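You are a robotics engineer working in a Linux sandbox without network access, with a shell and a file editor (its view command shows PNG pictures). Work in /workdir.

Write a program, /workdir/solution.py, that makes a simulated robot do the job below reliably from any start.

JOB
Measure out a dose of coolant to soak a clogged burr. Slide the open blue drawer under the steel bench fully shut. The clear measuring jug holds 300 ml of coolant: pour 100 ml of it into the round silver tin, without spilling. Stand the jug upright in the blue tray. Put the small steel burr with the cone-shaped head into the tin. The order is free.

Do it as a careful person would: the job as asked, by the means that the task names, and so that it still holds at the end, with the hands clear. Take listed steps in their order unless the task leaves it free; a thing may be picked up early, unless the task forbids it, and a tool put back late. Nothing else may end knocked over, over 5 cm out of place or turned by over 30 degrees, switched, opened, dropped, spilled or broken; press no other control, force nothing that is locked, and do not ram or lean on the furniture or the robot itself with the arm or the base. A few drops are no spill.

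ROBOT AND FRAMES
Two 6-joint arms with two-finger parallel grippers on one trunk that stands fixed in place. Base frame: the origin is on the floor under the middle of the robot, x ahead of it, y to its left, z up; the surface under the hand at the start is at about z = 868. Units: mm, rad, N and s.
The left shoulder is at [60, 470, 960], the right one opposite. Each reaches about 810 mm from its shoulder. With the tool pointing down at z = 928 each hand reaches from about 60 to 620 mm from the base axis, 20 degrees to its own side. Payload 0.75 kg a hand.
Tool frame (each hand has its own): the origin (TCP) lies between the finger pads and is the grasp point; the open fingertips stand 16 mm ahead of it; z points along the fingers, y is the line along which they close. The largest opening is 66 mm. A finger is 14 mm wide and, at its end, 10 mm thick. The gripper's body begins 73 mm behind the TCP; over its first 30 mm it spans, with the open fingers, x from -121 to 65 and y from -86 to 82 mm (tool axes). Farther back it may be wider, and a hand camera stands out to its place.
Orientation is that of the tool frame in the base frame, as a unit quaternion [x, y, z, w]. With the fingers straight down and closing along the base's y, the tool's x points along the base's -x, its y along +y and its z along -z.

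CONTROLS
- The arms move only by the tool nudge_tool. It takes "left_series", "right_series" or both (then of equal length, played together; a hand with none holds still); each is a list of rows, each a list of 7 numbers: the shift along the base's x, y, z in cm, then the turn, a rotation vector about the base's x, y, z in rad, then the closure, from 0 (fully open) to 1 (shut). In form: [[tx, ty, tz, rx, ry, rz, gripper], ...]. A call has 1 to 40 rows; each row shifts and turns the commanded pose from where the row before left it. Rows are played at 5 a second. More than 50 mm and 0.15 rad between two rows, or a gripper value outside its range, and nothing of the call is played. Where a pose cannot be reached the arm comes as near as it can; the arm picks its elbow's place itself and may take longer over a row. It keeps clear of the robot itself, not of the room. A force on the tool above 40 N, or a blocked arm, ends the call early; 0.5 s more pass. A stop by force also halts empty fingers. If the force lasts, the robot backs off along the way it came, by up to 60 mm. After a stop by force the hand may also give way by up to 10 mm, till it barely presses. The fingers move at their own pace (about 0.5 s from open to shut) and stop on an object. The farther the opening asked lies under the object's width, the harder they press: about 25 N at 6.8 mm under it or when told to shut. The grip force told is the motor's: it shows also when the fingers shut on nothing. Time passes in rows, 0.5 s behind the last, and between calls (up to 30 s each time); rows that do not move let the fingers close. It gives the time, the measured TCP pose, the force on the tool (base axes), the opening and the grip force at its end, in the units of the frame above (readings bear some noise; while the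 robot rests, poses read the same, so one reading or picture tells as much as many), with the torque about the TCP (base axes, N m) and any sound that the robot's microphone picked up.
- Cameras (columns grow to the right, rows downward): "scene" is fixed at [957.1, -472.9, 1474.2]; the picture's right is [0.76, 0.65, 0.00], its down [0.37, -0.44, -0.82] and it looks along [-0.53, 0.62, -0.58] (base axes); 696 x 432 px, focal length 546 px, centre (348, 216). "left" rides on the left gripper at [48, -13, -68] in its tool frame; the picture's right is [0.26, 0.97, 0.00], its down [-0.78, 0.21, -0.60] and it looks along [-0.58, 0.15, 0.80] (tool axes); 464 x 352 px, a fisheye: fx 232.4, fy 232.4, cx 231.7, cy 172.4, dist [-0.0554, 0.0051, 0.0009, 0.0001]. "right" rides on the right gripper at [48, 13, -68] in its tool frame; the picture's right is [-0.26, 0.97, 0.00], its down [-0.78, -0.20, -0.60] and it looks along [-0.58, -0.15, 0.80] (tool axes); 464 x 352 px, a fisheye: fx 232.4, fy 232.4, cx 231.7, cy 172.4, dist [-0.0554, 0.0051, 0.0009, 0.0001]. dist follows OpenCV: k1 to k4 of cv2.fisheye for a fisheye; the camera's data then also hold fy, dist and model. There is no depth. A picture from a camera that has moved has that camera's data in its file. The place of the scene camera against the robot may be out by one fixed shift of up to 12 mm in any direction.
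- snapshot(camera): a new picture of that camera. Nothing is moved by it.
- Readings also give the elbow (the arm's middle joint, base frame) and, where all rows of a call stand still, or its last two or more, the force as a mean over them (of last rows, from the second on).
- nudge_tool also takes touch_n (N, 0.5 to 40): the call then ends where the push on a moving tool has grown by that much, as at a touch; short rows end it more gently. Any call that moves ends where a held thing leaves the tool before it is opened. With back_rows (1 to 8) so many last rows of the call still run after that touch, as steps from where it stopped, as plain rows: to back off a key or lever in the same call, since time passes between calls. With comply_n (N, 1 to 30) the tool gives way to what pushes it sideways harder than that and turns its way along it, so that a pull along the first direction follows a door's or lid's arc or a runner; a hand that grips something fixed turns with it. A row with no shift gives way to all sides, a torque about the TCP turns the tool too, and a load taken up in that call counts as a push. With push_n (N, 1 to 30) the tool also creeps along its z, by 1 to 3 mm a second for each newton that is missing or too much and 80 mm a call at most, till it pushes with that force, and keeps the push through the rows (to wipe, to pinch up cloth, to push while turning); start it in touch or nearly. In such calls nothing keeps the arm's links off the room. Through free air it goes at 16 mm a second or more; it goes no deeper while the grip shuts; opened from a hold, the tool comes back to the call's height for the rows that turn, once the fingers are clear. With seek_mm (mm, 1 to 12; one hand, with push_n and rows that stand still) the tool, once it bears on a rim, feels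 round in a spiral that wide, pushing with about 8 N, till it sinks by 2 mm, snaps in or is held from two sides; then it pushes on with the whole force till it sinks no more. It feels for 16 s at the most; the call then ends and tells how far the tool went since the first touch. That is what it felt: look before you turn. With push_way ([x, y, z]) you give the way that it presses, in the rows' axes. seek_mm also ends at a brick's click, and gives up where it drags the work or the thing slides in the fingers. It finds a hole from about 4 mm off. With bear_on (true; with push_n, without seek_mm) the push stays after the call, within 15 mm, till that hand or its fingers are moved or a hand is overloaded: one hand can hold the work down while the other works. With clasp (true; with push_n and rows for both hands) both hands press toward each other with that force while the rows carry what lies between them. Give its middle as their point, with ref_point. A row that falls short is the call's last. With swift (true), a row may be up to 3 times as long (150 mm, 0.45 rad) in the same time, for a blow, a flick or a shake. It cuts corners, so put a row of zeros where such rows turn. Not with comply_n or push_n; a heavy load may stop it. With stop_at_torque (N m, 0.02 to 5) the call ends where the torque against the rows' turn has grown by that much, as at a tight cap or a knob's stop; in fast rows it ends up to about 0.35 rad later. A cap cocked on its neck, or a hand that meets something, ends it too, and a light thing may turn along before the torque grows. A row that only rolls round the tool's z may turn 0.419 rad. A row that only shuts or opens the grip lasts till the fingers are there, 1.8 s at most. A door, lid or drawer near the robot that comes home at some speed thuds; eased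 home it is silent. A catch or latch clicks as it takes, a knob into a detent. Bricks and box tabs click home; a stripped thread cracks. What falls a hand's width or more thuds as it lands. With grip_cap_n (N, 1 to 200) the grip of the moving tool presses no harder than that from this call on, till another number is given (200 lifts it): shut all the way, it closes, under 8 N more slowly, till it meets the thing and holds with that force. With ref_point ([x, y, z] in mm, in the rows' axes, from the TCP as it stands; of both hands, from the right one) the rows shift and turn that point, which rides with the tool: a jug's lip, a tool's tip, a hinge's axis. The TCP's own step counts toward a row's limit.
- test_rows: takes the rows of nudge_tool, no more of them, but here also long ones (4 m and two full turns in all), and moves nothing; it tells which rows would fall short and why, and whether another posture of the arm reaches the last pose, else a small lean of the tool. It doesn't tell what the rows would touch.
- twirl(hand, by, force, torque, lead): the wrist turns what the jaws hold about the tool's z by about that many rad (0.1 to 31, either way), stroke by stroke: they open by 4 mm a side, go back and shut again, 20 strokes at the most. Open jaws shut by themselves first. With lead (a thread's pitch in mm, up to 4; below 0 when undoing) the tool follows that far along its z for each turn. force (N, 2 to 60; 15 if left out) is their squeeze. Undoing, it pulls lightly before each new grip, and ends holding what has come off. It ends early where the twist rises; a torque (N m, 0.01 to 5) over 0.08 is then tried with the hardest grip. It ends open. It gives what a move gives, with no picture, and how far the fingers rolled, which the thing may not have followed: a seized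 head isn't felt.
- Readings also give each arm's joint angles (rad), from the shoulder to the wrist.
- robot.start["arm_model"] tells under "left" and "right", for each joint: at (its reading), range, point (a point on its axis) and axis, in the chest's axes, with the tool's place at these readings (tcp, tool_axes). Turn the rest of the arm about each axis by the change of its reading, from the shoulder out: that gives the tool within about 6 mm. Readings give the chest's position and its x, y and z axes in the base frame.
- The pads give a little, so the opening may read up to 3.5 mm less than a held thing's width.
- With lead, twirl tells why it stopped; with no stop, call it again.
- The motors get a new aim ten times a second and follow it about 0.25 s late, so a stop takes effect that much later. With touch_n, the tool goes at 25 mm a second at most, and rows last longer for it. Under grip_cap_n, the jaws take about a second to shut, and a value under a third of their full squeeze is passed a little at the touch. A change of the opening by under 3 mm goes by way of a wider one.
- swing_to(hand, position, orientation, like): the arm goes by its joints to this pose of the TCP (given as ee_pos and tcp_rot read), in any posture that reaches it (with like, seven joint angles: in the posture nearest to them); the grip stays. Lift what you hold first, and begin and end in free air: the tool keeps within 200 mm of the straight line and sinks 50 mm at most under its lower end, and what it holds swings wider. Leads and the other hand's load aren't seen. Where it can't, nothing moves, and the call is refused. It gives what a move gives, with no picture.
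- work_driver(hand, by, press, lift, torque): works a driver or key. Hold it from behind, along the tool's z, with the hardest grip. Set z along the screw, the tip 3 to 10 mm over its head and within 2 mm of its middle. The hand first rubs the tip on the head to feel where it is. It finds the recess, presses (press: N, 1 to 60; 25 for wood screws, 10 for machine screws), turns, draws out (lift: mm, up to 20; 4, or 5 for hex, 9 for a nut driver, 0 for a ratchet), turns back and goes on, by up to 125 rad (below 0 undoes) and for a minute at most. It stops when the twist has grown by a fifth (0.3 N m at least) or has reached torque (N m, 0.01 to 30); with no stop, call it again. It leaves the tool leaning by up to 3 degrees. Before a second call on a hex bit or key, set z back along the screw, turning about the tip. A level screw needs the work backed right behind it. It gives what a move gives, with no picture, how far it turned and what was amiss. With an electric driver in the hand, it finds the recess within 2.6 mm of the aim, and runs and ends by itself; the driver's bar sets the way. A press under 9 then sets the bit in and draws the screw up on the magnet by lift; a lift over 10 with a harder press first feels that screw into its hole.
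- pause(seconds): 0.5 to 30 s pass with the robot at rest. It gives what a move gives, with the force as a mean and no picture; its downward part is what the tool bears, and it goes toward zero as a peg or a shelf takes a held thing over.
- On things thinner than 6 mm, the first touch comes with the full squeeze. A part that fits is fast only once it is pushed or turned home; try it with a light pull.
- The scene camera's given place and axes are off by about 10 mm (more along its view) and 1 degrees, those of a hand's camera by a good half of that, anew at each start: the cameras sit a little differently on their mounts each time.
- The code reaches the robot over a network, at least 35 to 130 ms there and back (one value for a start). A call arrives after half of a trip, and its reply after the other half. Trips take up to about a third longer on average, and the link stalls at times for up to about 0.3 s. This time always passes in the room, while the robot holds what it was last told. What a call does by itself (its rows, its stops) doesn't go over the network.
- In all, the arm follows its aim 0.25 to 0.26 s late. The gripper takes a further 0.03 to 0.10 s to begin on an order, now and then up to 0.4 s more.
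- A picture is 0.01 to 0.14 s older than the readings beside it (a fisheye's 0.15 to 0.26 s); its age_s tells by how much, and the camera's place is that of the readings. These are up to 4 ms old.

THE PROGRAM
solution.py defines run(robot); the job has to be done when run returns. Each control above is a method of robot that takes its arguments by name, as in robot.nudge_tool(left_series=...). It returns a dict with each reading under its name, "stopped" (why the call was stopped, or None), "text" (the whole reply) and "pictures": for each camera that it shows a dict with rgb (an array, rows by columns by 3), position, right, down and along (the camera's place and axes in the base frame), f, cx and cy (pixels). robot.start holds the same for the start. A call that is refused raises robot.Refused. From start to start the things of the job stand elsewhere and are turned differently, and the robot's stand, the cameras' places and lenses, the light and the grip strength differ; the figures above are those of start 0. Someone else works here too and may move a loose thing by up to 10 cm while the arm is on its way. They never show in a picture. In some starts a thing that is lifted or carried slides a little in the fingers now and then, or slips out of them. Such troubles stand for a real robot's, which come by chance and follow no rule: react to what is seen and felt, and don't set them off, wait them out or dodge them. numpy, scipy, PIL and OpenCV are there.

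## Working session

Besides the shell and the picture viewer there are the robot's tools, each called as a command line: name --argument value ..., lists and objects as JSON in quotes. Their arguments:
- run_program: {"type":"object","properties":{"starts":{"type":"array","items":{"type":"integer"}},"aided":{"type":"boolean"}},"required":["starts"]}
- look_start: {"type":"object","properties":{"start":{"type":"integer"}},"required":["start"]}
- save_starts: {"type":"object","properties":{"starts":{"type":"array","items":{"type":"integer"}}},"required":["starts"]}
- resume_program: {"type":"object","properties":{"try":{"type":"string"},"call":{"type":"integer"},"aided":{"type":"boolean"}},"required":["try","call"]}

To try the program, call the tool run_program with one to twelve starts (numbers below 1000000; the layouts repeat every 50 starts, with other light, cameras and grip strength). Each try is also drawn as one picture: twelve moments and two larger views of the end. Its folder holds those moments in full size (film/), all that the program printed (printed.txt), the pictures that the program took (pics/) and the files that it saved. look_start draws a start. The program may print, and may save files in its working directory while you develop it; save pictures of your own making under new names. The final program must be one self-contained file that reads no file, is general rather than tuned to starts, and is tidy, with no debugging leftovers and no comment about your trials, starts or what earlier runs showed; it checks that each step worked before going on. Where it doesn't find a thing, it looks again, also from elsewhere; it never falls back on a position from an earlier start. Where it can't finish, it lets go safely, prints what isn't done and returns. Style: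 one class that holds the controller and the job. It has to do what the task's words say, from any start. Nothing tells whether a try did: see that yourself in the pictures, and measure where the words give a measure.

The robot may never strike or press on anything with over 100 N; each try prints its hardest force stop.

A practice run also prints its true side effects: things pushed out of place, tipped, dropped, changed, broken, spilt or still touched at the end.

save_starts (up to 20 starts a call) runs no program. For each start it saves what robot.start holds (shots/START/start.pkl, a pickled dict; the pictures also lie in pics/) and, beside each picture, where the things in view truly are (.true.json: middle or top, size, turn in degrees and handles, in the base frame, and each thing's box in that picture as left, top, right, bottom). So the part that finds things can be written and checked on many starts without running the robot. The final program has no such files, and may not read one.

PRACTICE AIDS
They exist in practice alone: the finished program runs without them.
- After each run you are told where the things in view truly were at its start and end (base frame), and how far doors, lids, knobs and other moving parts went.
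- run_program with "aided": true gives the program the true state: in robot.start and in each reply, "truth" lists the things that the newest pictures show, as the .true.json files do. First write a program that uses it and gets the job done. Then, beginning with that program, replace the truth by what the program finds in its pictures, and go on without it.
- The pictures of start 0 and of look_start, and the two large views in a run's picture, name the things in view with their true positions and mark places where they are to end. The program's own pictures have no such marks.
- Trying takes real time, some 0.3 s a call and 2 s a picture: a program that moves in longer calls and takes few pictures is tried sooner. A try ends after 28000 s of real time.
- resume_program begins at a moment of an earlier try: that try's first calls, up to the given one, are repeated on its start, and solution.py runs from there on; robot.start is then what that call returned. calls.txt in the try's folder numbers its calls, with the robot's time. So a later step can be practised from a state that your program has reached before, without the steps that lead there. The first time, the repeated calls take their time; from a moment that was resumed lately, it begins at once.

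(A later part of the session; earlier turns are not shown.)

```bash
cd /workdir; cat src/d_outlines.py src/e_find.py src/f_grips.py
```

```text
# ---------------------------------------------------------------- outlines of the things

def finger_outline(eye=None):
    """Edges of the open fingers that the hand's camera sees, in the tool frame."""
    return joined([part for s in (1, -1) for part in (
        line([-1.2, 32.5 * s, 16], [-17.3, 36.8 * s, -29], 16), line([-1.2, 32.5 * s, 16], [8.4, 32.5 * s, 16], 6),
        line([8.4, 34.5 * s, 16], [14.6, 46.9 * s, -14], 16))])


def flanks(eye, foot, top, height, count):
    """The two sides and the near edge of the foot of a round vessel, where the eye sees them."""
    facing = bearing(eye)
    cosine = (foot + (top - foot) * eye[2] / height) / np.hypot(eye[0], eye[1])
    if cosine > 0.97:
        return []
    half = np.arccos(cosine)
    sides = [line(foot * heading(a), top * heading(a) + height * UP, count) for a in (facing - half, facing + half)]
    return sides + [arc(foot, 0, facing - half, facing + half, 14)]


def mount_error(view, tool):
    """How far a hand's camera sits from its given place, told by where it sees the open fingers."""
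    points, tangents = (part @ tool[1].T for part in finger_outline())
    shifts = np.mgrid[-16:17:2, -16:17:2, -33:34:3].reshape(3, -1).T @ view["axes"]
    score = agreement(blur(view["edges"], 2), *across(view, tool[0] + shifts[:, None] + points, tangents)).mean(1)
    seen, score = fit(view, finger_outline, (tool[0] + shifts[score.argmax()], tool[1]),
                      np.array([8, 8, 8, 0.01, 0.01, 0.01]), (4, 3, 2, 1.5, 1.2))
    return view["axes"] @ (tool[0] - seen[0]), score


def cover_fingers(view, tool, opening):
    """Leave the hand's own fingers out of its camera's view."""
    for s in (1, -1):
        corners = np.array([[-2.5, -1, 18], [10, -1, 18], [10, 4, 18], [17, 17, -14], [22, 42, -42], [8, 70, -66],
                            [-60, 40, -90], [-34, 6, -66]]) * [1, s, 1] + [0, s * opening / 2, 0]
        border = joined([line(a, b, 12) for a, b in zip(corners, np.roll(corners, -1, 0))])[0]
        cv2.fillPoly(view["free"], [project(view, tool[0] + border @ tool[1].T).round().astype(np.int32)], 0)
    view["edges"] *= view["free"][..., None]


def tin_outline(eye):
    return joined([arc(42, 49), *flanks(eye, 42.3, 42.3, 49, 8)])


def bore(level):
    return 46.8 + 0.089 * level


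def level_of(volume):
    """How high so many ml stand in the upright jug."""
    return (np.cbrt(bore(2.3) ** 3 + 3000 * 0.089 * volume / np.pi) - bore(0)) / 0.089


def jug_body(eye, level):
    """What shows of the jug however it is turned; level is the height of the coolant in it."""
    return joined([arc(bore(level), level), arc(59.1, 144, count=40), *flanks(eye, 47.2, 60.3, 144, 18)])


def handle_bar(eye):
    """The middle line of the handle, a bent bar of oval section at the jug's +x, its way, and its half width as seen."""
    knots = np.array([[68, 132], [80, 131.5], [90, 128], [95.8, 116], [95.6, 96], [94.7, 77], [94.2, 57], [93.2, 38]])
    r, z = (np.interp(np.arange(0, 7, 0.33), np.arange(8), column) for column in knots.T)
    middle = np.stack([r, 0 * r, z], 1)
    along = unit(np.gradient(middle, axis=0))
    side, face = unit(np.cross(along, eye - middle)), np.cross(along, [0, 1, 0])
    a, b = 5.6 * (side * face).sum(1), 11.5 * side[:, 1]
    return middle, along, (5.6 * a[:, None] * face + 11.5 * np.outer(b, [0, 1, 0])) / np.hypot(a, b)[:, None]


def jug_handle(eye):
    """The handle and the spout opposite."""
    middle, along, half = handle_bar(eye)
    angle = np.linspace(-0.5, 0.5, 14)
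    radius = -59.1 - 10.3 * np.exp(-0.5 * (angle / 0.23) ** 2)
    spout = np.stack([radius * np.cos(angle), radius * np.sin(angle), np.full(14, 144.5)], 1)
    return joined([(middle + half, along), (middle - half, along), (spout, unit(np.gradient(spout, axis=0)))])


def held_outline(eye):
    """What the camera of the hand that holds the handle sees of the jug: its foot, its floor and the handle's end."""
    facing, half = bearing(eye), np.arccos(49.2 / np.hypot(eye[0], eye[1]))
    middle, size = np.array([91.8, 0, 40.7]), np.array([5.4, 11.6, 12.7])
    sight = (eye - middle) / size
    side, angle = unit(np.cross(sight, UP)), np.linspace(0, np.pi, 30)[:, None]
    around = np.cos(angle) * side + np.sin(angle) * np.cross(unit(sight), side)
    end = middle + size * (sight / (sight @ sight) + np.sqrt(1 - 1 / (sight @ sight)) * around)
    return joined([*(arc(r, z, facing - half, facing + half, 30) for r, z in ((49.2, 0), (47.7, 3.6))),
                   *flanks(eye, 49.2, 53.9, 70, 12)[:2], (end, unit(np.gradient(end, axis=0))),
                   *(line(point, point + [1.9, 0, 26], 10) for point in end[[0, -1]])])


def wet_outline(up, volume):
    """The held jug's outline together with the edge of so many ml of coolant; up is given in the jug's frame."""
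    cells = np.mgrid[-58:59:4, -58:59:4, 4:144:4].reshape(3, -1).T
    cells = cells[np.hypot(cells[:, 0], cells[:, 1]) < bore(cells[:, 2])]
    level, out = np.sort(cells @ up)[int(volume * 1000 / 4 ** 3)], arc(1, 0, count=60)[0]
    z = (level - bore(0) * out @ up) / (up[2] + 0.089 * out @ up)
    points = bore(z)[:, None] * out + np.outer(z, UP)
    return lambda eye: joined([held_outline(eye), (points[z > 3], unit(np.gradient(points, axis=0))[z > 3])])


def jug_outline(eye, level):
    points, tangents = jug_body(eye, level)
    plain = (points[:, 2] < 110) | (points[:, 0] > -50)
    return joined([(points[plain], tangents[plain]), jug_handle(eye)])


# ---------------------------------------------------------------- finding the things

def bench_grid(near, span, step):
    return np.mgrid[-span:span + 1:step, -span:span + 1:step, 0:1].reshape(3, -1).T + [near[0], near[1], BENCH]


def peaks(places, score, count, apart):
    """The best places that lie well apart."""
    found, score = [], score.copy()
    for _ in range(count):
        found.append(places[score.argmax()])
        score[np.linalg.norm(places - found[-1], axis=1) < apart] = -9
    return found


def ring_means(view, channel, places, radii, z):
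    """Means of a channel on rings about each of many places."""
    means = []
    for radius in radii:
        pixels = project(view, places[:, None] + arc(radius, z, count=10)[0])
        free = sample(view["free"], pixels)
        means.append((sample(view[channel], pixels) * free).sum(1) / (free.sum(1) + 0.01))
    return means


def find_round(view, outline, radius, z, near, span, prior):
    """The best fit of a vessel that stands on the bench and shows a circle of this radius at this height."""
    places = bench_grid(near, span, 5)
    points, tangents = arc(radius, z, count=28)
    score = agreement(blur(view["edges"], 1.5), *across(view, places[:, None] + points, tangents)).mean(1)
    starts = peaks(places, score + prior(places), 4, 25)

    def best_fit(poses):
        fits = [fit(view, outline, pose, STANDING) for pose in poses]
        return max(((pose, score + prior(pose[0][None])[0]) for pose, score in fits), key=lambda f: f[1])

    foot, axes = best_fit((place, np.eye(3)) for place in starts)[0]
    leans = [axes, np.eye(3), *(turn(0.06 * heading(a)) for a in np.arange(6) * np.pi / 3)]
    return best_fit((foot + z * (axes[:, 2] - lean[:, 2]), lean) for lean in leans)


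STANDING = np.array([20, 20, 10, 0.05, 0.05, 1e-3])
TURNS = rad(np.arange(0, 360, 2))
GOOD_FIT = {"tin": 0.62, "jug": 0.5}
SIDES = [(0, 55), (-60, 48), (60, 48), (-25, 68), (30, 38)]     # sides and heights to look from, in degrees


def find_tin(view, near, span):
    def not_coolant(places):
        inner, outer = ring_means(view, "light", places, (30, 62), 50)
        return -np.clip(3 * (inner - outer), 0, 0.4)
    return find_round(view, tin_outline, 42, 49, near, span, not_coolant)


def find_jug(view, near, span, level):
    def greenish(places):
        inner, outer = ring_means(view, "green", places, (35, 85), level)
        return np.clip(15 * (inner - outer) - 0.3, -0.4, 0)
    return find_round(view, lambda eye: jug_body(eye, level), bore(level), level, near, span, greenish)


def turn_scores(view, pose):
    """For each of the jug's TURNS, how well the picture shows the handle there, by its edges and its green tint."""
    edges, scores = blur(view["edges"], 0.6), []
    for axes in (pose[1] @ about_z(a) for a in TURNS):
        eye = (view["eye"] - pose[0]) @ axes
        (points, tangents), (middle, _, half) = ([part @ axes.T for part in shape(eye)] for shape in (jug_handle, handle_bar))
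        centre = project(view, pose[0] + middle)
        side = np.array([[[1]], [[-1]]]) * (project(view, pose[0] + middle + half) - centre)
        inner, outer = centre + 0.6 * side, centre + side + 2 * unit(side)
        tint = (sample(view["green"], inner) - sample(view["green"], outer)) * (sample(view["free"], outer) > 0.9).all(0)
        band = (np.clip(tint / 0.008, -1, 1) * np.exp(-(tint / 0.06) ** 2)).min(axis=0)
        scores.append(agreement(edges, *across(view, pose[0] + points, tangents)).mean() + band.mean())
    return np.array(scores) - np.median(scores)


def fit_held(view, outline, pose):
    return fit(view, outline, pose, np.array([3, 1.5, 3, 0.015, 0.04, 0.015]), (3, 2, 1.5, 1.2))


def held_fits(view, taken, outline_for, pitches, heights):
    """The best fits of a jug that has pitched by so many degrees about the fingertips, which are so high on its wall."""
    tips, edges, guesses = taken[0] + taken[1] @ [56, 0, 55], blur(view["edges"], 1.2), []
    shifts = np.mgrid[-8:9:2, -1.5:2:1.5, -12:13:1.5].reshape(3, -1).T
    for pitch, height in product(rad(pitches), heights):
        axes = taken[1] @ about_y(-pitch)
        foot, outline = tips - axes @ [51 + height / 11, 0, height], outline_for(axes)
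        points, tangents = (part @ axes.T for part in outline((view["eye"] - foot) @ axes))
        feet = foot + shifts @ axes.T
        pose = feet[agreement(edges, *across(view, feet[:, None] + points, tangents)).mean(1).argmax()], axes
        guesses.append((match(dict(view, edges=edges), outline, pose), outline, pose))
    return [fit_held(view, *guess[1:]) for guess in sorted(guesses, key=lambda guess: -guess[0])[:6]]


def find_held(view, taken, last, up, volume):
    """The pose of the jug that hangs by its handle, in a view in the tool frame: as last seen, or slid from as taken.

    Once it has slid so far that its foot is out of view, it is the coolant's surface that shows where it hangs.
    """
    def wet(axes):
        return wet_outline(up @ axes, volume)

    kept = fit_held(view, held_outline, last)
    near = max(held_fits(view, taken, lambda _: held_outline, range(-4, 31, 2), [57]), key=lambda pair: pair[1])
    far = max(held_fits(view, taken, wet, range(-4, 31, 4), [84, 108]), key=lambda pair: pair[1])
    near = kept if kept[1] > near[1] - 0.04 else near
    return far if far[1] > max(near[1] - 0.05, fit_held(view, wet(near[0][1]), near[0])[1] + 0.05) else near


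def find_burr(view, near, span, allowed):
    """The place on the bench that looks most like the burr's dark shape, and how much; its x points to the cone's tip."""
    places = bench_grid(near, span + 40, 2).reshape(span + 41, span + 41, 3)
    pixels = project(view, places + 5 * UP)
    matt = cv2.morphologyEx(sample(view["light"], pixels), cv2.MORPH_OPEN, np.ones((3, 3)))
    dark = np.minimum(cv2.morphologyEx(matt, cv2.MORPH_BLACKHAT, np.ones((11, 11))), 0.5)
    usable = allowed(places) & (np.abs(places - near)[..., :2].max(axis=2) <= span)
    usable &= cv2.blur(sample(view["free"], pixels), (25, 25)) > 0.85
    usable &= blur(np.abs(sample(view["green"] - np.median(view["green"]), pixels)), 2) < 0.1
    offsets, ray = bench_grid([0, 0], 36, 2).reshape(37, 37, 3), unit(view["eye"] - near)
    best = (None, 0.0)
    for axes in (about_z(a) for a in rad(np.arange(0, 180, 7.5))):
        x, y = offsets @ axes[:, 0], np.abs(offsets @ axes[:, 1])
        radius = np.interp(x, [-27, -25, 6, 9, 25, 27], [-1, 3, 3, 5.5, 1, -1]) * np.hypot(1, ray @ axes[:, 1] / ray[2])
        shape = np.clip((radius - y) / 3 + 0.5, 0, 1) * (np.abs(x) < 27)
        window = (np.abs(x) < 35) * (y < 12) * np.where((np.abs(x) > 28) & (y < 5), 6.0, 1.0)
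        window /= window.sum()
        shape -= (window * shape).sum()
        variance = np.maximum(cv2.filter2D(dark ** 2, -1, window) - cv2.filter2D(dark, -1, window) ** 2, 0)
        scale = usable / np.sqrt((window * shape ** 2).sum() * (variance + 0.03 ** 2))
        for halves in (0, 1):
            score = cv2.filter2D(dark, -1, np.rot90(window * shape, 2 * halves).copy()) * scale
            if score.max() > best[1]:
                best = ((places.reshape(-1, 3)[score.argmax()], axes @ about_z(halves * np.pi)), score.max())
    return best


def paint(view):
    """Masks of the tray's sky blue, of the drawers' violet blue, and of what is plainly neither."""
    r, g, b = np.moveaxis(np.log(blur(view["rgb"].astype(np.float32), 1.0) + 10), -1, 0)
    cast = view["light"] > np.percentile(view["light"], 60)
    cast &= np.abs(b - r) < 0.25
    g, b = g - np.median((g - r)[cast]), b - np.median((b - r)[cast])
    blue, sky = b - r > 0.35, g - r > 0.25 * (b - r)
    plain = (b - r < 0.2) & (view["light"] > np.median(view["light"][cast]) - 0.45)
    return (view["free"] * mask for mask in (blue & sky, blue & ~sky, plain))


def find_tray(views):
    """Middle and turn of the rectangle that covers the most blue and the least bare bench."""
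    places = bench_grid([600, 200], 600, 10).reshape(121, 121, 3)
    votes, seen = 0, 0
    for view in views:
        sky, _, plain = paint(view)
        pixels = project(view, places + 22 * UP)
        votes, seen = votes + sample(sky - plain, pixels), seen + sample(sky + plain, pixels)
    votes, offsets = votes / np.maximum(seen, 1), bench_grid([0, 0], 250, 10).reshape(51, 51, 3)
    best = (None, 0.0)
    for axes in (about_z(a) for a in rad(np.arange(0, 180, 3))):
        inside = np.clip(([210, 135] - np.abs(offsets @ axes)[..., :2]) / 10, 0, 1).prod(axis=2)
        cover = cv2.filter2D(votes, -1, inside / inside.sum(), borderType=cv2.BORDER_CONSTANT)
        if cover.max() > best[1]:
            best = ((places.reshape(-1, 3)[cover.argmax()], axes), cover.max())
    return best


def find_edge(view, front):
    """The x at which the bright bench top begins, behind the front of the open drawer, and how plain the step is."""
    xs = front[0] + np.arange(0.0, 250)
    pixels = project(view, np.stack(np.broadcast_arrays(xs[:, None], front[1] + np.arange(-250, 251, 10), BENCH), -1))
    light, free = sample(view["light"], pixels), sample(view["free"], pixels) > 0.9
    step = np.clip(light[6:] - light[:-6], -0.5, 0.5) * free[6:] * free[:-6]
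    grey = (np.abs(sample(view["green"] - np.median(view["green"]), pixels)) < 0.04) * free
    bright = cv2.blur(((light > np.percentile(view["light"], 90) - 0.35) * grey).astype(np.float32), (1, 41))
    score = (step[:-20] * bright[26:]).mean(axis=1)
    return xs[3 + score.argmax()], score.max()


def find_drawer(view):
    """The middle of the upper front edge of a drawer that stands open, and the share of its top that shows blue."""
    places = np.mgrid[100:601:2, -900:701:10, DRAWER_TOP:DRAWER_TOP + 1].reshape(3, 251, 161).transpose(1, 2, 0)
    _, violet, _ = paint(view)
    top = cv2.blur(sample(violet, project(view, places)), (43, 7), borderType=cv2.BORDER_CONSTANT)
    score = top - np.roll(top, -9, axis=0)
    row = score.max(axis=1).argmax()
    return places[row, top[row] >= 0.85 * top[row].max()].mean(axis=0) - [10, 0, 0], score.max()


def dose_in(view, tin):
    """The coolant in the tin in ml, from how far below the rim it meets the far wall."""
    z, angles = np.arange(-4, 58, 0.25), bearing(tin[0] - view["eye"]) + rad(np.arange(-40, 41, 2))
    wall = np.stack(np.broadcast_arrays(TIN_BORE * np.cos(angles), TIN_BORE * np.sin(angles), z[:, None]), -1)
    grey = sample(view["rgb"].astype(np.float32).mean(axis=2), project(view, tin[0] + wall @ tin[1].T))
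    rise = np.gradient(blur(np.median(grey, axis=1)[:, None], 3)[:, 0], z) / np.median(grey[(z > 35) & (z < 45)])

    def middle(weight):
        weight = np.maximum(weight - weight.max() / 2, 0) * (np.abs(z - z[weight.argmax()]) < 4)
        return z @ weight / weight.sum()

    fall = -rise * (z > 1) * (z < 45)
    if fall.max() < 0.035:
        return 0.0
    return max(0.0, TIN_DEPTH - middle(rise * (z > 45)) + middle(fall)) * np.pi * TIN_BORE ** 2 / 1000


# ---------------------------------------------------------------- ways to hold the jug, whose handle lies along its +x

Grip = namedtuple("Grip", "tool held at_handle opening widths nod firmness")
Hold = namedtuple("Hold", "hand grip held weight")      # the jug's pose in the tool frame; no weight while it is slid


def handle_grip(lean, height, firmness):
    """The fingers pinch the handle, and in shutting brace their tips against the wall."""
    axes = tool_axes(np.pi, rad(lean))
    tool = np.array([43 + height / 11, 0, height]) - 16 * axes[:, 2], axes
    return Grip(tool, invert(shifted(tool, [8, 0, 0])), True, 66, (15, 30), rad(lean - 50) / 2, firmness)


def rim_grips(lean, depth, ahead, firmness):
    """One finger inside the wall and one outside, anywhere but at the handle or the spout."""
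    for side in rad([*range(45, 146, 10), *range(-145, -44, 10)]):
        for way in (side + np.pi / 2, side - np.pi / 2):
            axes = tool_axes(way, rad(lean))
            tips = 55 * heading(side) + ahead * heading(way) + (145 - depth) * UP
            tool = tips - axes @ [3.5, 0, 16], axes
            if gap_to(placed(GRIPPER, tool), "jug", (np.zeros(3), np.eye(3))) > -6:
                yield Grip(tool, invert(tool), False, 36, (0.5, 18), rad(17), firmness)


HANDLE = handle_grip(50, 55, 0.2)       # the one grip that the jug is lifted with; the others only slide it
GRIPS = [HANDLE, handle_grip(62, 60, 0.17), handle_grip(72, 75, 0.14),
         *rim_grips(45, 33, 26, 0.14), *rim_grips(55, 18, 18, 0.07), *rim_grips(60, 14, 18, 0)]


def way_in(hand, grip, tool):
    """Joint angles on the way to a grip, from where the hand looks: along the fingers to the handle, from above to the rim."""
    q, before = inverse(hand, tool), shifted(tool, -80 * tool[1][:, 2])
    nodding = before[1] @ about_y(grip.nod)
    looking = wrist_of(before) + HAND * nodding[:, 2], nodding
    between = [inverse(hand, blend(before, tool, 0.5))] if grip.at_handle else [hoisted(hand, q, 55), hoisted(hand, q, 24)]
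    return [inverse(hand, looking), inverse(hand, before), *between, q]


def burden(hold, q):
    """The torque in N m that the arm's own weight and the jug put on the shoulder."""
    _, points, tool = chain(hold.hand, q)
    masses = np.array([points[2], points[3], tool[0], compose(tool, hold.held)[0]])
    return (masses - points[0]) @ heading(SENSE[hold.hand] * q[0]) @ [9.35, 8.83, 5.08, hold.weight] / 1000


def upright(pose):
    """Where the jug would stand on the bench under this pose."""
    return np.array([*pose[0][:2], BENCH]), about_z(bearing(pose[1][:, 0]))


def best_of(choices, least, lack):
    """Of (merit, choice) pairs, the choice of the highest merit; raises if none has more than the least."""
    merit, choice = max(choices, key=lambda pair: pair[0], default=(least, None))
    if merit <= least:
        raise RuntimeError(lack)
    return choice


def pouring(tin, way, roll, tilt):
    """The jug's pose, tilted by so many degrees toward a way and rolled about its axis, with its lip over the tin."""
    axes = about_z(way + np.pi) @ about_y(-rad(tilt)) @ about_z(-roll)
    height = max(88, LIFT + 144.5 * np.cos(rad(tilt)) - 0.22 * tilt)
    lip = tin - (6 + 0.8 * max(60 - tilt, 0)) * heading(way) + height * UP
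    return lip - axes @ [-68, -20 * roll, 144.5], axes
```

```bash
cd /workdir; cat src/m_motion.py src/n_looking.py
```

```text
class Job:
    """The controller of the two arms and their cameras, and the steps of the job."""

    def __init__(self, robot):
        self.robot = robot
        self.state = dict(robot.start)
        self.offset = {h: np.zeros(6) for h in HANDS}       # how far the joints stand from their readings
        self.doubt = np.diag([*OFFSET_SPREAD, *OFFSET_SPREAD, *[300.0] * 4]) ** 2
        self.grip = dict.fromkeys(HANDS, 0.0)
        self.aim = {h: self.joints(h) for h in HANDS}       # where the joints are meant to be
        self.sent = {h: self.pose(h) for h in HANDS}        # the pose last commanded
        self.bias = {h: np.zeros(6) for h in HANDS}         # learnt remainder of the joints' lag
        self.way = {h: np.zeros(6) for h in HANDS}          # direction in which each joint last moved
        self.hold = None                                    # how the jug is held, while it is
        self.missed = []                                    # where the wrist was to be in grips that failed
        self.mount = dict.fromkeys(HANDS)                   # error of a hand camera's given place
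        self.camera = {h: compose(invert(self.pose(h)), (view["eye"], view["axes"].T))
                       for h in HANDS for view in [make_view(robot.start["pictures"][h])]}
        self.where = {"bench": (np.array([280.0, 0, BENCH]), np.eye(3))}
        self.turns = 0                                      # evidence for each turn of the jug
        self.scene_shift = np.zeros(3)                      # how far off the fixed camera sees the tray
        self.troubled = False                               # whether a step has broken off
        self.pushed = False                                 # whether the drawer has been pushed to a stop
        self.poured = 0.0
        self.peak = 56.0                                    # a tilt in degrees at which nothing runs yet

    # ------------------------------------------------------------ moving the soft arms

    def call(self, control, **arguments):
        reply = getattr(self.robot, control)(**arguments)
        self.state.update(reply)
        return reply

    def joints(self, hand):
        return np.delete(self.state[hand + "_joint angles"], 2) + self.offset[hand]

    def pose(self, hand):
        q = self.joints(hand)
        read = np.array(self.state[hand + "_ee_pos"], float), Rotation.from_quat(self.state[hand + "_tcp_rot"]).as_matrix()
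        return compose(forward(hand, q), compose(invert(forward(hand, q - self.offset[hand])), read))

    def width(self, hand):
        return self.state[hand + "_grip_width"]

    def holds_jug(self, hand):
        return self.hold is not None and self.hold.hand == hand

    def lag(self, hand, q, way):
        """How far each joint's command has to lead, against its offset, its friction and the weight of a load."""
        lines, points, tool = chain(hand, q)
        reach = np.linalg.norm((points[3] - points[0])[:2]) / 500
        friction = rad([0.15, 0.25 + 0.9 * reach, 0.5, 0.3, 0.35, 0.1])
        sag = rad([0, -1.4 * reach, 0, 0, 0, 0])
        if self.holds_jug(hand):
            jug = compose(tool, self.hold.held)
            torque = np.sum(np.cross(jug[0] + 40 * jug[1][:, 2] - points, -self.hold.weight * UP) * lines, axis=1)
            sag = sag - torque / 1000 / [100, 200, 130, 25, 30, 15]
            friction[1] += abs(torque[1]) / 1000 / 350
        return sag + friction * way - self.offset[hand]

    def play(self, hand, poses):
        """Send commanded poses as rows; tell why the arm did not get there, if it did not."""
        rows = []
        for pose in poses:
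            for step in straight(self.sent[hand], pose, 45, 0.14):
                shift, twist = step[0] - self.sent[hand][0], turn_of(step[1] @ self.sent[hand][1].T)
                rows.append([*(shift / 10).tolist(), *twist.tolist(), self.grip[hand]])
                self.sent[hand] = step
        for first in range(0, len(rows), 40):
            reply = self.call("nudge_tool", **{hand + "_series": rows[first:first + 40]})
            if reply["stopped"] or "out of reach" in reply["text"]:
                return reply["stopped"] or "out of reach"
        return None

    def follow(self, hand, path, speed=100.0, learn=True):
        """Lead the joints through a list of angles, at a speed of the tool in mm/s."""
        knots = np.array(stairs([self.aim[hand], *path]))
        poses = [forward(hand, q) for q in knots]
        length = np.cumsum([0] + [max(np.linalg.norm(b[0] - a[0]), 220 * np.abs(v - u).max(), 1e-3)
                                  for a, b, u, v in zip(poses, poses[1:], knots, knots[1:])])
        t = np.linspace(0, 1, int(length[-1] / (0.2 * speed) * 1.25) + 2)
        eased = length[-1] * (t - 0.1 * np.sin(2 * np.pi * t))
        dense = np.array([np.interp(eased, length, column) for column in knots.T]).T
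        way, commands = self.way[hand], []
        for last, q in zip([self.joints(hand), *dense[1:]], dense[1:]):
            way = np.clip(way + (q - last) / rad(0.2), -1, 1)
            if q[2] < JAMMING:
                way[1:3] = 0 if self.holds_jug(hand) else np.sign(way[1] + way[2] / 2)
            commands.append(forward(hand, q + self.bias[hand] + self.lag(hand, q, way)))
        stopped = self.play(hand, commands)
        self.aim[hand], self.way[hand] = knots[-1], way
        if stopped:
            self.resync(hand)
        elif learn:
            miss = np.clip(knots[-1] - self.joints(hand), -0.03, 0.03)
            if knots[-1][2] < JAMMING:
                miss[1:3] = miss[1] + miss[2] / 2, 0
            self.bias[hand] = self.bias[hand] + miss
        return stopped

    def reach(self, hand, goal, speed):
        """Go a short way by the joints, going on after the stops that mere friction brings on a stretched arm."""
        for _ in range(4):
            if not self.follow(hand, joint_line(self.aim[hand], goal), speed) or self.aim[hand][2] > STRETCHED:
                return

    def settle(self, hand, tolerance=2.0, rounds=4):
        """Work off what the joints still lack of their aim."""
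        for _ in range(rounds if self.aim[hand][2] > JAMMING else 0):
            (position, axes), (wanted, wanted_axes) = self.pose(hand), forward(hand, self.aim[hand])
            if max(np.linalg.norm(position - wanted), 120 * np.linalg.norm(turn_of(axes @ wanted_axes.T))) < tolerance:
                return
            self.follow(hand, [self.aim[hand]])

    def resync(self, hand):
        """Put the robot's commanded pose in step with ours, where the arm now stands."""
        self.aim[hand], self.bias[hand], self.way[hand] = self.joints(hand), np.zeros(6), np.zeros(6)
        command = self.aim[hand] + self.lag(hand, self.aim[hand], self.way[hand])
        self.sent[hand] = position, axes = forward(hand, command)
        self.call("swing_to", hand=hand, position=position.tolist(),
                  orientation=Rotation.from_matrix(axes).as_quat().tolist(), like=np.insert(command, 2, 0).tolist())

    def move(self, hand, pose, speed=100.0, learn=True):
        """Move the tool along a straight line."""
        path = trace(hand, straight(forward(hand, self.aim[hand]), pose), self.aim[hand])
        if path is None:
            raise RuntimeError("a pose is out of the arm's reach")
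        return self.follow(hand, path, speed, learn)

    def feel(self, hand, way, farthest, behind, speed):
        """Go on by short steps till the tool stays so far behind its aim; tell whether it has met something so."""
        start, origin = forward(hand, self.aim[hand]), self.pose(hand)[0]
        for gone in range(4, farthest, 4):
            if self.move(hand, shifted(start, gone * way), speed, learn=False):
                return True
            if gone - (self.pose(hand)[0] - origin) @ way > behind:
                return True
        return False

    def ease_off(self, hand):
        """Take the place where the arm has come to rest as its aim, so that it presses no longer."""
        self.aim[hand], self.way[hand] = self.joints(hand), np.zeros(6)
        self.follow(hand, [self.aim[hand]], learn=False)

    def set_grip(self, hand, opening):
        self.grip[hand] = float(np.clip(1 - opening / 66, 0, 1))
        self.play(hand, [self.sent[hand]] * 2)

    # ------------------------------------------------------------ finding a free way

    def balls(self, hand, q, opening=None):
        balls = arm_balls(hand, q, self.width(hand) if opening is None else opening)
        if not self.holds_jug(hand):
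            return balls
        return np.vstack([balls, placed(JUG_BALLS, compose(forward(hand, q), self.hold.held))])

    def room(self, balls, ignore=()):
        """The least gap between these balls and the things or the furniture."""
        return min(gap(balls, balls[:, 0] - PLATE[0], balls[:, 2] - PLATE[1]),
                   *(gap_to(balls, name, pose) for name, pose in self.where.items() if name not in ignore))

    def clearance(self, hand, q, ignore=(), opening=None, other=None):
        """The least gap that an arm leaves to the things, the furniture and the other arm."""
        balls = self.balls(hand, q, opening)
        ignore = (*ignore, "jug") if self.hold else ignore
        other = self.balls(OTHER[hand], self.aim[OTHER[hand]] if other is None else other)
        return min(self.room(balls, ignore), (cdist(balls[:, :3], other[:, :3]) - balls[:, 3:] - other[:, 3]).min() - 25)

    def route(self, hand, goal):
        """A free path of the joints to a goal, over the things if need be; None if there is none."""
        start = self.aim[hand]
        least = min(30, self.clearance(hand, start) - 4, self.clearance(hand, goal) - 4)

        def free(a, b):
            return b is not None and all(self.clearance(hand, q) > least for q in joint_line(a, b))

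        def raised(q, rise):
            (position, axes), outward = forward(hand, q), heading(SENSE[hand] * q[0])
            lifts = [hoisted(hand, q, rise), *(inverse(hand, (position + rise * way, axes))
                                               for way in (UP, UP - outward, UP / 2 - axes[:, 2]))]
            return next((lift for lift in (*lifts, q - [0, rise / 500, 0, 0, 0, 0]) if free(q, lift)), q)

        for rise in (0, 40, 90, 150, 220):
            a, b = raised(start, rise), raised(goal, rise)
            if free(a, b):
                return joint_line(start, a) + joint_line(a, b) + joint_line(b, goal)
        return None

    def travel(self, hand, goal):
        """Go to these joint angles through free air."""
        patience = 8
        while patience > 0 and goal is not None:
            path = self.route(hand, goal)
            if path is None:
                break
            if not self.follow(hand, path, 200):
                return
            patience -= 1 if self.aim[hand][2] < STRETCHED else 3
        raise RuntimeError(f"the {hand} arm found no free way")

    def park(self, hand):
        self.travel(hand, inverse(hand, (SHOULDER[hand] + [250, SENSE[hand] * 20, 170], tool_axes(0, rad(20)))))

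    # ------------------------------------------------------------ looking

    def look(self, camera):
        return self.mend(camera, self.call("snapshot", camera=camera)["pictures"][camera])

    def mend(self, camera, picture):
        """The view in a picture; that of a hand is put right for its camera's place and has the fingers left out."""
        view = make_view(picture)
        if camera in HANDS:
            tool = self.pose(camera)
            self.place_camera(camera, view)
            if self.mount[camera] is None and self.width(camera) > 65:
                error, score = mount_error(view, tool)
                self.mount[camera] = error if score > 0.75 else None
                self.place_camera(camera, view)
            cover_fingers(view, tool, self.width(camera))
        return view

    def place_camera(self, hand, view):
        eye, axes = compose(self.pose(hand), self.camera[hand])
        view.update(eye=eye if self.mount[hand] is None else eye + axes @ self.mount[hand], axes=axes.T)

    def note(self, hand, view, name, seen):
        """Weigh a sighting of a standing vessel against its place and the joints' offsets, as a Kalman filter does."""
        lines, points, _ = chain(hand, self.joints(hand))
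        middle = seen[0] + 45 * seen[1][:, 2]
        miss = np.r_[middle - self.where[name][0] - 45 * UP, np.cross(UP, seen[1][:, 2])[:2]]
        slope = np.zeros((5, 16))
        slope[:, SLOT[hand]] = -np.vstack([np.cross(lines, middle - points).T, lines.T[:2]])
        slope[:2, SLOT[name]] = np.eye(2)
        noise = np.diag([2.5, 2.5, 2.5, *[TILT_NOISE[name]] * 2]) ** 2
        noise[:3, :3] += 0.015 ** 2 * np.outer(middle - view["eye"], middle - view["eye"])
        for moved in (False, True):
            if moved:
                self.forget(name)
            weight = np.linalg.inv(slope @ self.doubt @ slope.T + noise)
            if miss @ weight @ miss < 22:
                break
        else:
            return False
        gain = self.doubt @ slope.T @ weight
        step, self.doubt = gain @ miss, self.doubt - gain @ slope @ self.doubt
        for h in HANDS:
            self.offset[h], self.aim[h] = self.offset[h] + step[SLOT[h]], self.aim[h] + step[SLOT[h]]
        for vessel in TILT_NOISE.keys() & self.where.keys():
            self.where[vessel] = shifted(self.where[vessel], [*step[SLOT[vessel]], 0])
        self.place_camera(hand, view)
        return True

    def forget(self, name):
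        """A vessel may have moved: only what is seen from now on counts."""
        self.doubt[SLOT[name]] = self.doubt[:, SLOT[name]] = 0
        self.doubt[SLOT[name], SLOT[name]] = 100 ** 2 * np.eye(2)
        if name == "jug":
            self.turns = 0

    def lookout(self, hand, target, azimuth, elevation, distance, other=None):
        """Joint angles from which a hand's camera sees a point so, clear of its fingers; None if there are none."""
        along = np.cos(elevation) * heading(azimuth) - np.sin(elevation) * UP
        right = heading(azimuth - np.pi / 2)
        axes = np.column_stack([right, np.cross(along, right), along])
        askance = turn([-0.25, 0, 0] if self.width(hand) > 50 else [-0.35, 0.45, 0])
        poses = (compose((target - distance * along, axes @ about_z(rad(roll)) @ askance), invert(self.camera[hand]))
                 for roll in range(0, 360, 20))
        choices = [q for q in (inverse(hand, pose) for pose in poses) if leeway(q) > 0.06]
        choices.sort(key=lambda q: np.abs(q - self.aim[hand]).sum() - 6 * min(leeway(q), 0.3))
        return next((q for q in choices if self.clearance(hand, q, other=other) > 30), None)

    def view_of(self, hand, target, aside, elevation, distance, other=None):
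        """Bring a hand's camera to look at a point about so, and look; aside counts from the arm's own direction."""
        for farther in range(0, 400, 40):
            for share, lower in ((1, 0), (0.6, 0), (1, 0.15), (0.3, 0.15), (0, 0.3)):
                q = self.lookout(hand, target, bearing(target - SHOULDER[hand]) + share * rad(aside),
                                 max(rad(elevation) - lower, rad(34)), distance + farther, other)
                if q is not None and self.route(hand, q) is not None:
                    self.travel(hand, q)
                    return self.look(hand)
        raise RuntimeError(f"the {hand} hand found no place to look from")

    def search(self, view, name, span):
        """A vessel's pose in a view, looked for around its known place or else all over the bench; None if it isn't there."""
        near, span = (self.where[name][0], span) if name in self.where else (np.array([560, -120, BENCH]), 330)
        seen, score = find_tin(view, near, span) if name == "tin" else find_jug(view, near, span, level_of(FULL - self.poured))
        return seen if score > GOOD_FIT[name] else None

    def spot(self, hand, view, name):
        """Learn what a hand's view tells of a vessel; tell whether it shows the vessel."""
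        seen = self.search(view, name, 30) or self.search(view, name, 130)
        if seen is None:
            return False
        if name not in self.where:
            self.where[name] = np.array([*seen[0][:2], BENCH]), np.eye(3)
            self.forget(name)
        scores = turn_scores(view, seen) if name == "jug" else None
        if not self.note(hand, view, name, seen):
            return False
        if name == "jug":
            self.turns = self.turns + scores
            self.where[name] = self.where[name][0], about_z(TURNS[self.turns.argmax()])
        return True

    def sure_of_turn(self):
        """Whether the evidence for the jug's best turn stands well above that for any other."""
        turns = self.turns + 0 * TURNS
        return turns.max() - turns[np.abs(wrap(TURNS - TURNS[turns.argmax()])) > 0.25].max() > 0.3

    def locate(self, hand, names, times=1):
        """Look from one side after the other until each of these vessels has been seen so often."""
        seen = dict.fromkeys(names, 0)
        for count, (aside, elevation) in enumerate(SIDES * 2):
            known = [self.where[name][0] for name in names if name in self.where]
            target = np.mean(known, axis=0) if len(known) == len(names) else np.array([520, 200 * np.sin(2 * count) - 120, BENCH])
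            view = self.view_of(hand, target + 50 * UP, aside, elevation, 290 + 20 * count)
            for name in names:
                seen[name] += self.spot(hand, view, name)
                if count == len(SIDES) - 1 and not seen[name]:
                    self.where.pop(name, None)
            if min(seen.values()) >= times and ("jug" not in names or self.sure_of_turn()):
                return
        raise RuntimeError("could not make out the " + " and the ".join(names))

    def tray_from_scene(self):
        """Where the fixed camera sees the tray, put right by what the hand's camera saw; None if it doesn't see it."""
        pose, score = find_tray([self.look("scene")])
        return shifted(pose, self.scene_shift) if score > 0.5 else None

    def locate_tray(self):
        views = []
        for aside, elevation in SIDES:
            target = self.where["tray"][0] if "tray" in self.where else np.array([560, 280, BENCH])
            views.append(self.view_of("left", target, aside / 2, elevation + 10, 420))
            pose, score = find_tray(views)
            if score > 0.5:
                self.where["tray"] = pose
            if score > 0.7 and len(views) > 1:
                afar = self.tray_from_scene()
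                if afar is not None:
                    self.scene_shift = self.scene_shift + pose[0] - afar[0]
                return
        raise RuntimeError("could not make out the tray")

    def survey(self):
        """Find the vessels and the tray, and learn from them how each arm truly stands."""
        views = {camera: self.mend(camera, picture) for camera, picture in self.robot.start["pictures"].items()}
        for name in ("jug", "tin"):
            seen = next(filter(None, (self.search(views[camera], name, 0) for camera in ("right", "scene", "left"))), None)
            if seen is not None:
                self.where[name] = np.array([*seen[0][:2], BENCH]), np.eye(3)
        tray, score = find_tray([views["scene"]])
        if score > 0.5:
            self.where["tray"] = tray
        for hand in HANDS:
            self.resync(hand)
        for hand in ("right", "left"):
            self.park(OTHER[hand])
            self.locate(hand, ("jug", "tin"), 3)
        self.locate_tray()
```

```bash
cd /workdir; cat src/o_drawer_burr.py src/r_job.py src/z_run.py; cat dev/h4.py
```

```text
    # ------------------------------------------------------------ the drawer

    def see_drawer(self, near):
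        """Look down past the bench's edge and note where that runs; give an open drawer's front, or None."""
        view = self.view_of("left", near, 0, 80, 330)
        front, share = find_drawer(view)
        if share < 0.25:
            return None
        edge, step = find_edge(view, front)
        if step > 0.05:
            self.where["bench"] = np.array([edge, 0, BENCH]), np.eye(3)
        return front

    def ways_to_push(self, front):
        """Poses of the shut fingers beside the drawer's handle: before it, and nearly home, leaning clear of the bench."""
        edge = self.where["bench"][0][0]
        for aside, steep, flat, azimuth in product((-150, 150), (12, 22, 32), (32, 38, 45, 54), (0, -15, 15)):
            leans = (tool_axes(rad(azimuth), rad(lean)) for lean in (steep, flat, flat, flat))
            tools = [(np.array([x, front[1] + aside, DRAWER_TOP - 35]) - 16 * axes[:, 2], axes)
                     for x, axes in zip((front[0] - 35, edge - 20, edge, edge + 50), leans)]
            path = [inverse("left", tool) for tool in tools]
            if min(map(leeway, path)) > 0.05:
                room = min(*(self.clearance("left", q, ["bench"], 0) for q in path[:3]),
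                           self.room(self.balls("left", path[2], 0)[2 * len(FINGER):]))
                leaning = steep / 20 - abs(flat - 45) / 4 - abs(azimuth) / 2
                yield min(room, 12) + 20 * min(*map(leeway, path), 0.4) + leaning, tools[:2]

    def push_drawer(self, front, firmly):
        """Ease the drawer in till it comes to a stop."""
        hand, (ready, nearly) = "left", best_of(self.ways_to_push(front), -20, "the hand cannot get at the drawer")
        self.set_grip(hand, 0)
        self.travel(hand, inverse(hand, shifted(ready, 110 * UP)))
        self.move(hand, ready, 80)
        self.settle(hand, 4)
        self.move(hand, nearly, 20, learn=False)
        self.pushed = self.feel(hand, heading(0), 70, firmly, 5)
        self.move(hand, ready, 60, learn=False)
        self.move(hand, shifted(ready, 110 * UP))
        self.set_grip(hand, 66)

    def shut_drawer(self):
        looks = (self.see_drawer(np.array([x, y, DRAWER_TOP])) for x, y in product((330, 240), (180, 0, 380)))
        front = next((front for front in looks if front is not None), None)
        if front is None and self.pushed:
            return
        if front is None:
            raise RuntimeError("could not find the open drawer")
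        for firmly in (8, 11, 14):
            closer = self.see_drawer(front)
            front = front if closer is None else closer
            self.push_drawer(front, firmly)
            if self.pushed and self.see_drawer(front + [50, 0, 0]) is None:
                return
        raise RuntimeError("the drawer does not shut")

    # ------------------------------------------------------------ the burr

    def burr_in(self, view, near, span):
        """The burr's pose on the bench within the right hand's reach, if this view shows it."""
        edge, tin = self.where["bench"][0][0], self.where["tin"][0]

        def allowed(places):
            return ((places[..., 0] > edge) & (np.linalg.norm(places - SHOULDER["right"], axis=-1) < 720)
                    & (np.linalg.norm(places - tin, axis=-1) > 45))

        pose, score = find_burr(view, near, span, allowed)
        return pose if score > (0.78 if span > 50 else 0.7) else None

    def locate_burr(self, near):
        """Search the bench from several sides, and make sure of what turns up from close by."""
        for count, (aside, elevation) in enumerate(SIDES * 2):
            target = near + 30 * count * heading(2.4 * count)
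            burr = self.burr_in(self.view_of("right", target, aside, elevation + 15, 300), target, 220)
            if burr is not None:
                burr = self.burr_in(self.view_of("right", burr[0], 0, 75, 190), burr[0], 120)
            if burr is not None:
                return burr
        raise RuntimeError("could not find the burr")

    def burr_grip(self, burr):
        """The tool's pose with the fingertips on the bench astride the shank, leaning away from what stands near."""
        def choices():
            for along, sideways, roll in product((0, -20, 20, -40, 40), (0, -12, 12, -24, 24), (0, np.pi)):
                axes = burr[1] @ turn([rad(sideways), 0, 0]) @ tool_axes(0, rad(along), roll)
                tool = burr[0] - 7 * burr[1][:, 0] - axes @ [3.5, 0, 16], axes
                path = [inverse("right", shifted(tool, by)) for by in (-10 * UP, 0 * UP, -90 * axes[:, 2])]
                if min(map(leeway, path)) > 0.05:
                    room = min(self.clearance("right", q, ["bench"], 24) for q in path[1:])
                    yield min(room, 10) + 10 * min(*map(leeway, path), 0.4) - abs(along) / 15 - abs(sideways) / 4, tool
        return best_of(choices(), -15, "the burr is out of reach")

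    def holds_burr(self):
        return self.grip["right"] == 1 and 1.5 < self.width("right") < 14

    def take_burr(self, burr):
        """Pick the burr up; give where it lies in the tool frame, or None if the hand has not got it."""
        hand, tool = "right", self.burr_grip(burr)
        self.travel(hand, inverse(hand, shifted(tool, -90 * tool[1][:, 2])))
        self.settle(hand)
        burr = self.burr_in(self.look(hand), burr[0], 30)
        if burr is None:
            return None
        tool = self.burr_grip(burr)
        self.set_grip(hand, 24)
        self.travel(hand, inverse(hand, shifted(tool, -90 * tool[1][:, 2])))
        self.move(hand, shifted(tool, 35 * UP), 60)
        self.move(hand, shifted(tool, 12 * UP), 30)
        self.settle(hand, 2.5, 2)
        self.feel(hand, -UP, 32, 4.5, 15)
        self.ease_off(hand)
        self.set_grip(hand, 0)
        self.move(hand, shifted(tool, 25 * UP), 40)
        self.move(hand, shifted(tool, -90 * tool[1][:, 2]), 60)
        return (burr[0] + 4 * UP - tool[0]) @ tool[1] if self.holds_burr() else None

    def ways_into_tin(self, burr):
        tin = self.where["tin"][0]
        for lean, roll in product((0, 10, 20, 30), range(0, 360, 30)):
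            axes = tool_axes(bearing(tin - SHOULDER["right"]), rad(lean), rad(roll))
            tool = tin + (18 + lean / 2) * UP - axes @ (burr - [0, 0, lean / 2]), axes
            path = [inverse("right", shifted(tool, z * UP)) for z in (0, 65)]
            if min(map(leeway, path)) > 0.05:
                room = min(self.clearance("right", path[0], ["bench", "tin"], 16), 20)
                yield room + 20 * min(*map(leeway, path), 0.3) - lean - np.abs(path[0] - self.aim["right"]).sum(), tool

    def drop_burr(self, burr):
        """Lower the burr into the tin, where that now stands, and let it go just over the floor."""
        hand = "right"
        for _ in range(3):
            tin, tool = self.where["tin"][0], best_of(self.ways_into_tin(burr), -50, "the tin is out of reach")
            self.travel(hand, inverse(hand, shifted(tool, 65 * UP)))
            self.settle(hand)
            if not self.holds_burr():
                return
            if not self.spot(hand, self.look(hand), "tin"):
                self.locate(hand, ("tin",))
            elif np.linalg.norm(self.where["tin"][0] - tin) < 15:
                self.move(hand, shifted(tool, self.where["tin"][0] - tin), 40)
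                self.set_grip(hand, 16)
                self.move(hand, shifted(tool, 65 * UP), 60)
                return
        raise RuntimeError("the tin does not stay in its place")

    def burr_lies_in_tin(self):
        for aside in (0, 50, -50):
            view = self.view_of("right", self.where["tin"][0], aside, 85, 200)
            self.spot("right", view, "tin")
            tin = self.where["tin"][0]
            if find_burr(view, tin, 40, lambda places: np.linalg.norm(places - tin, axis=-1) < 34)[1] > 0.65:
                return True
        return False

    def lay_burr_back(self, burr):
        """Lay the burr down again where it was picked up."""
        tool = self.burr_grip(burr)
        self.travel("right", inverse("right", shifted(tool, -90 * tool[1][:, 2])))
        self.move("right", shifted(tool, 4 * UP), 30)
        self.set_grip("right", 24)
        self.move("right", shifted(tool, -90 * tool[1][:, 2]), 60)

    def put_burr(self):
        self.park("left")
        if "tin" not in self.where:
            self.locate("right", ("tin",))
        near = np.array([self.where["bench"][0][0] + 130, self.where["tin"][0][1] - 80, BENCH])
        for _ in range(5):
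            burr = self.locate_burr(near)
            taken, near = self.take_burr(burr), burr[0]
            try:
                if taken is not None:
                    self.drop_burr(taken)
            finally:
                if self.holds_burr():
                    self.lay_burr_back(burr)
            self.set_grip("right", 66)
            if self.burr_lies_in_tin():
                return
        raise RuntimeError("the burr could not be got into the tin")

    # ------------------------------------------------------------ the whole job

    def recover(self):
        """Take up the arms where they stand after some trouble, and stand the jug down if it is held."""
        for hand in HANDS:
            self.resync(hand)
        if self.hold:
            self.stand_down()
        self.troubled = False

    def let_go(self):
        """Stand the jug down if it is still held, and take both hands out of the way."""
        if self.hold:
            self.stand_down()
        for hand in HANDS:
            self.set_grip(hand, 66)
            self.park(hand)

    def attempt(self, task, step, times):
        """Try a step till it has worked; tell whether it has."""
        for _ in range(times):
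            try:
                if self.troubled:
                    self.recover()
                step()
                return True
            except (RuntimeError, self.robot.Refused) as trouble:
                print(f"Trouble in trying to {task}: {trouble}")
                self.troubled = True
        return False

    def work(self):
        steps = [("find the things", self.survey, 3), ("shut the drawer", self.shut_drawer, 3),
                 ("put the burr into the tin", self.put_burr, 3), ("pour the dose", self.pour_dose, 7),
                 ("stand the jug in the tray", self.stow_jug, 7), ("clear the hands", self.let_go, 3)]
        undone = [task for task, step, times in steps if not self.attempt(task, step, times)]
        print("Not done: " + "; ".join(undone) if undone else f"Done; the tin holds about {self.poured:.0f} ml.")


def run(robot):
    Job(robot).work()
from vis import *
import glob
from multiprocessing import Pool
cv2.setNumThreads(1)
def mount2(view, tool):
    points, tangents = (part @ tool[1].T for part in finger_outline())
    shifts = np.mgrid[-16:17:2, -16:17:2, -33:34:3].reshape(3, -1).T @ view["axes"]
    score = agreement(blur(view["edges"], 1.5), *across(view, tool[0] + shifts[:, None] + points, tangents)).mean(1)
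    fits=[fit(view, finger_outline, (tool[0] + shift, tool[1]), np.array([8, 8, 8, 0.01, 0.01, 0.01]), (4, 3, 2, 1.5, 1.2)) for shift in peaks(shifts,score,5,6)]
    seen,score=max(fits,key=lambda p:p[1]-np.linalg.norm(p[0][0]-tool[0])/200)
    return view["axes"] @ (tool[0] - seen[0]), score
def job(r):
    L=pickle.load(open(r+'/log.pkl','rb')); res=[]
    for h in HANDS:
        E=[e for e in L if e['cam']==h and e['read'][h+'_grip_width']>65][:10]
        V=[make_view(e['pic']) for e in E]; t=tool_of(E[0]['read'],h)
        V0=make_view(dict(E[0]['pic'],rgb=cv2.imread(r+'/pics/000_%s.png'%h)[...,::-1].copy()))
        V=[V0]+V
        def acc(n,f): return f(dict(V0,edges=np.mean([v['edges'] for v in V[:n]],0)),t)
        ref=acc(99,mount2)[0]
        res.append((r[-11:],h,ref,np.linalg.norm(L[-1]['mount'][h]-ref),[np.linalg.norm(acc(n,mount_error)[0]-ref) for n in (1,2,3)],[np.linalg.norm(acc(n,mount2)[0]-ref) for n in (1,2,3)],[np.linalg.norm(mount2(dict(V0,edges=v['edges']),t)[0]-ref) for v in V[1:6]],acc(1,mount2)[1],acc(3,mount2)[1]))
    return res
if __name__=='__main__':
    with Pool(2) as p: R=sum(p.map(job,sorted(glob.glob('/workdir/runs/02[46]_*'))),[])
    for r in R:
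        if max(r[3],*r[4],*r[5],*r[6])>3.5: print(r[0],r[1],r[2],'used %.1f'%r[3],np.array(r[4]),np.array(r[5]),np.array(r[6]))
    print(len(R),np.median([r[3] for r in R]),np.median([r[5] for r in R],0),min(r[7] for r in R),min(r[8] for r in R))
```

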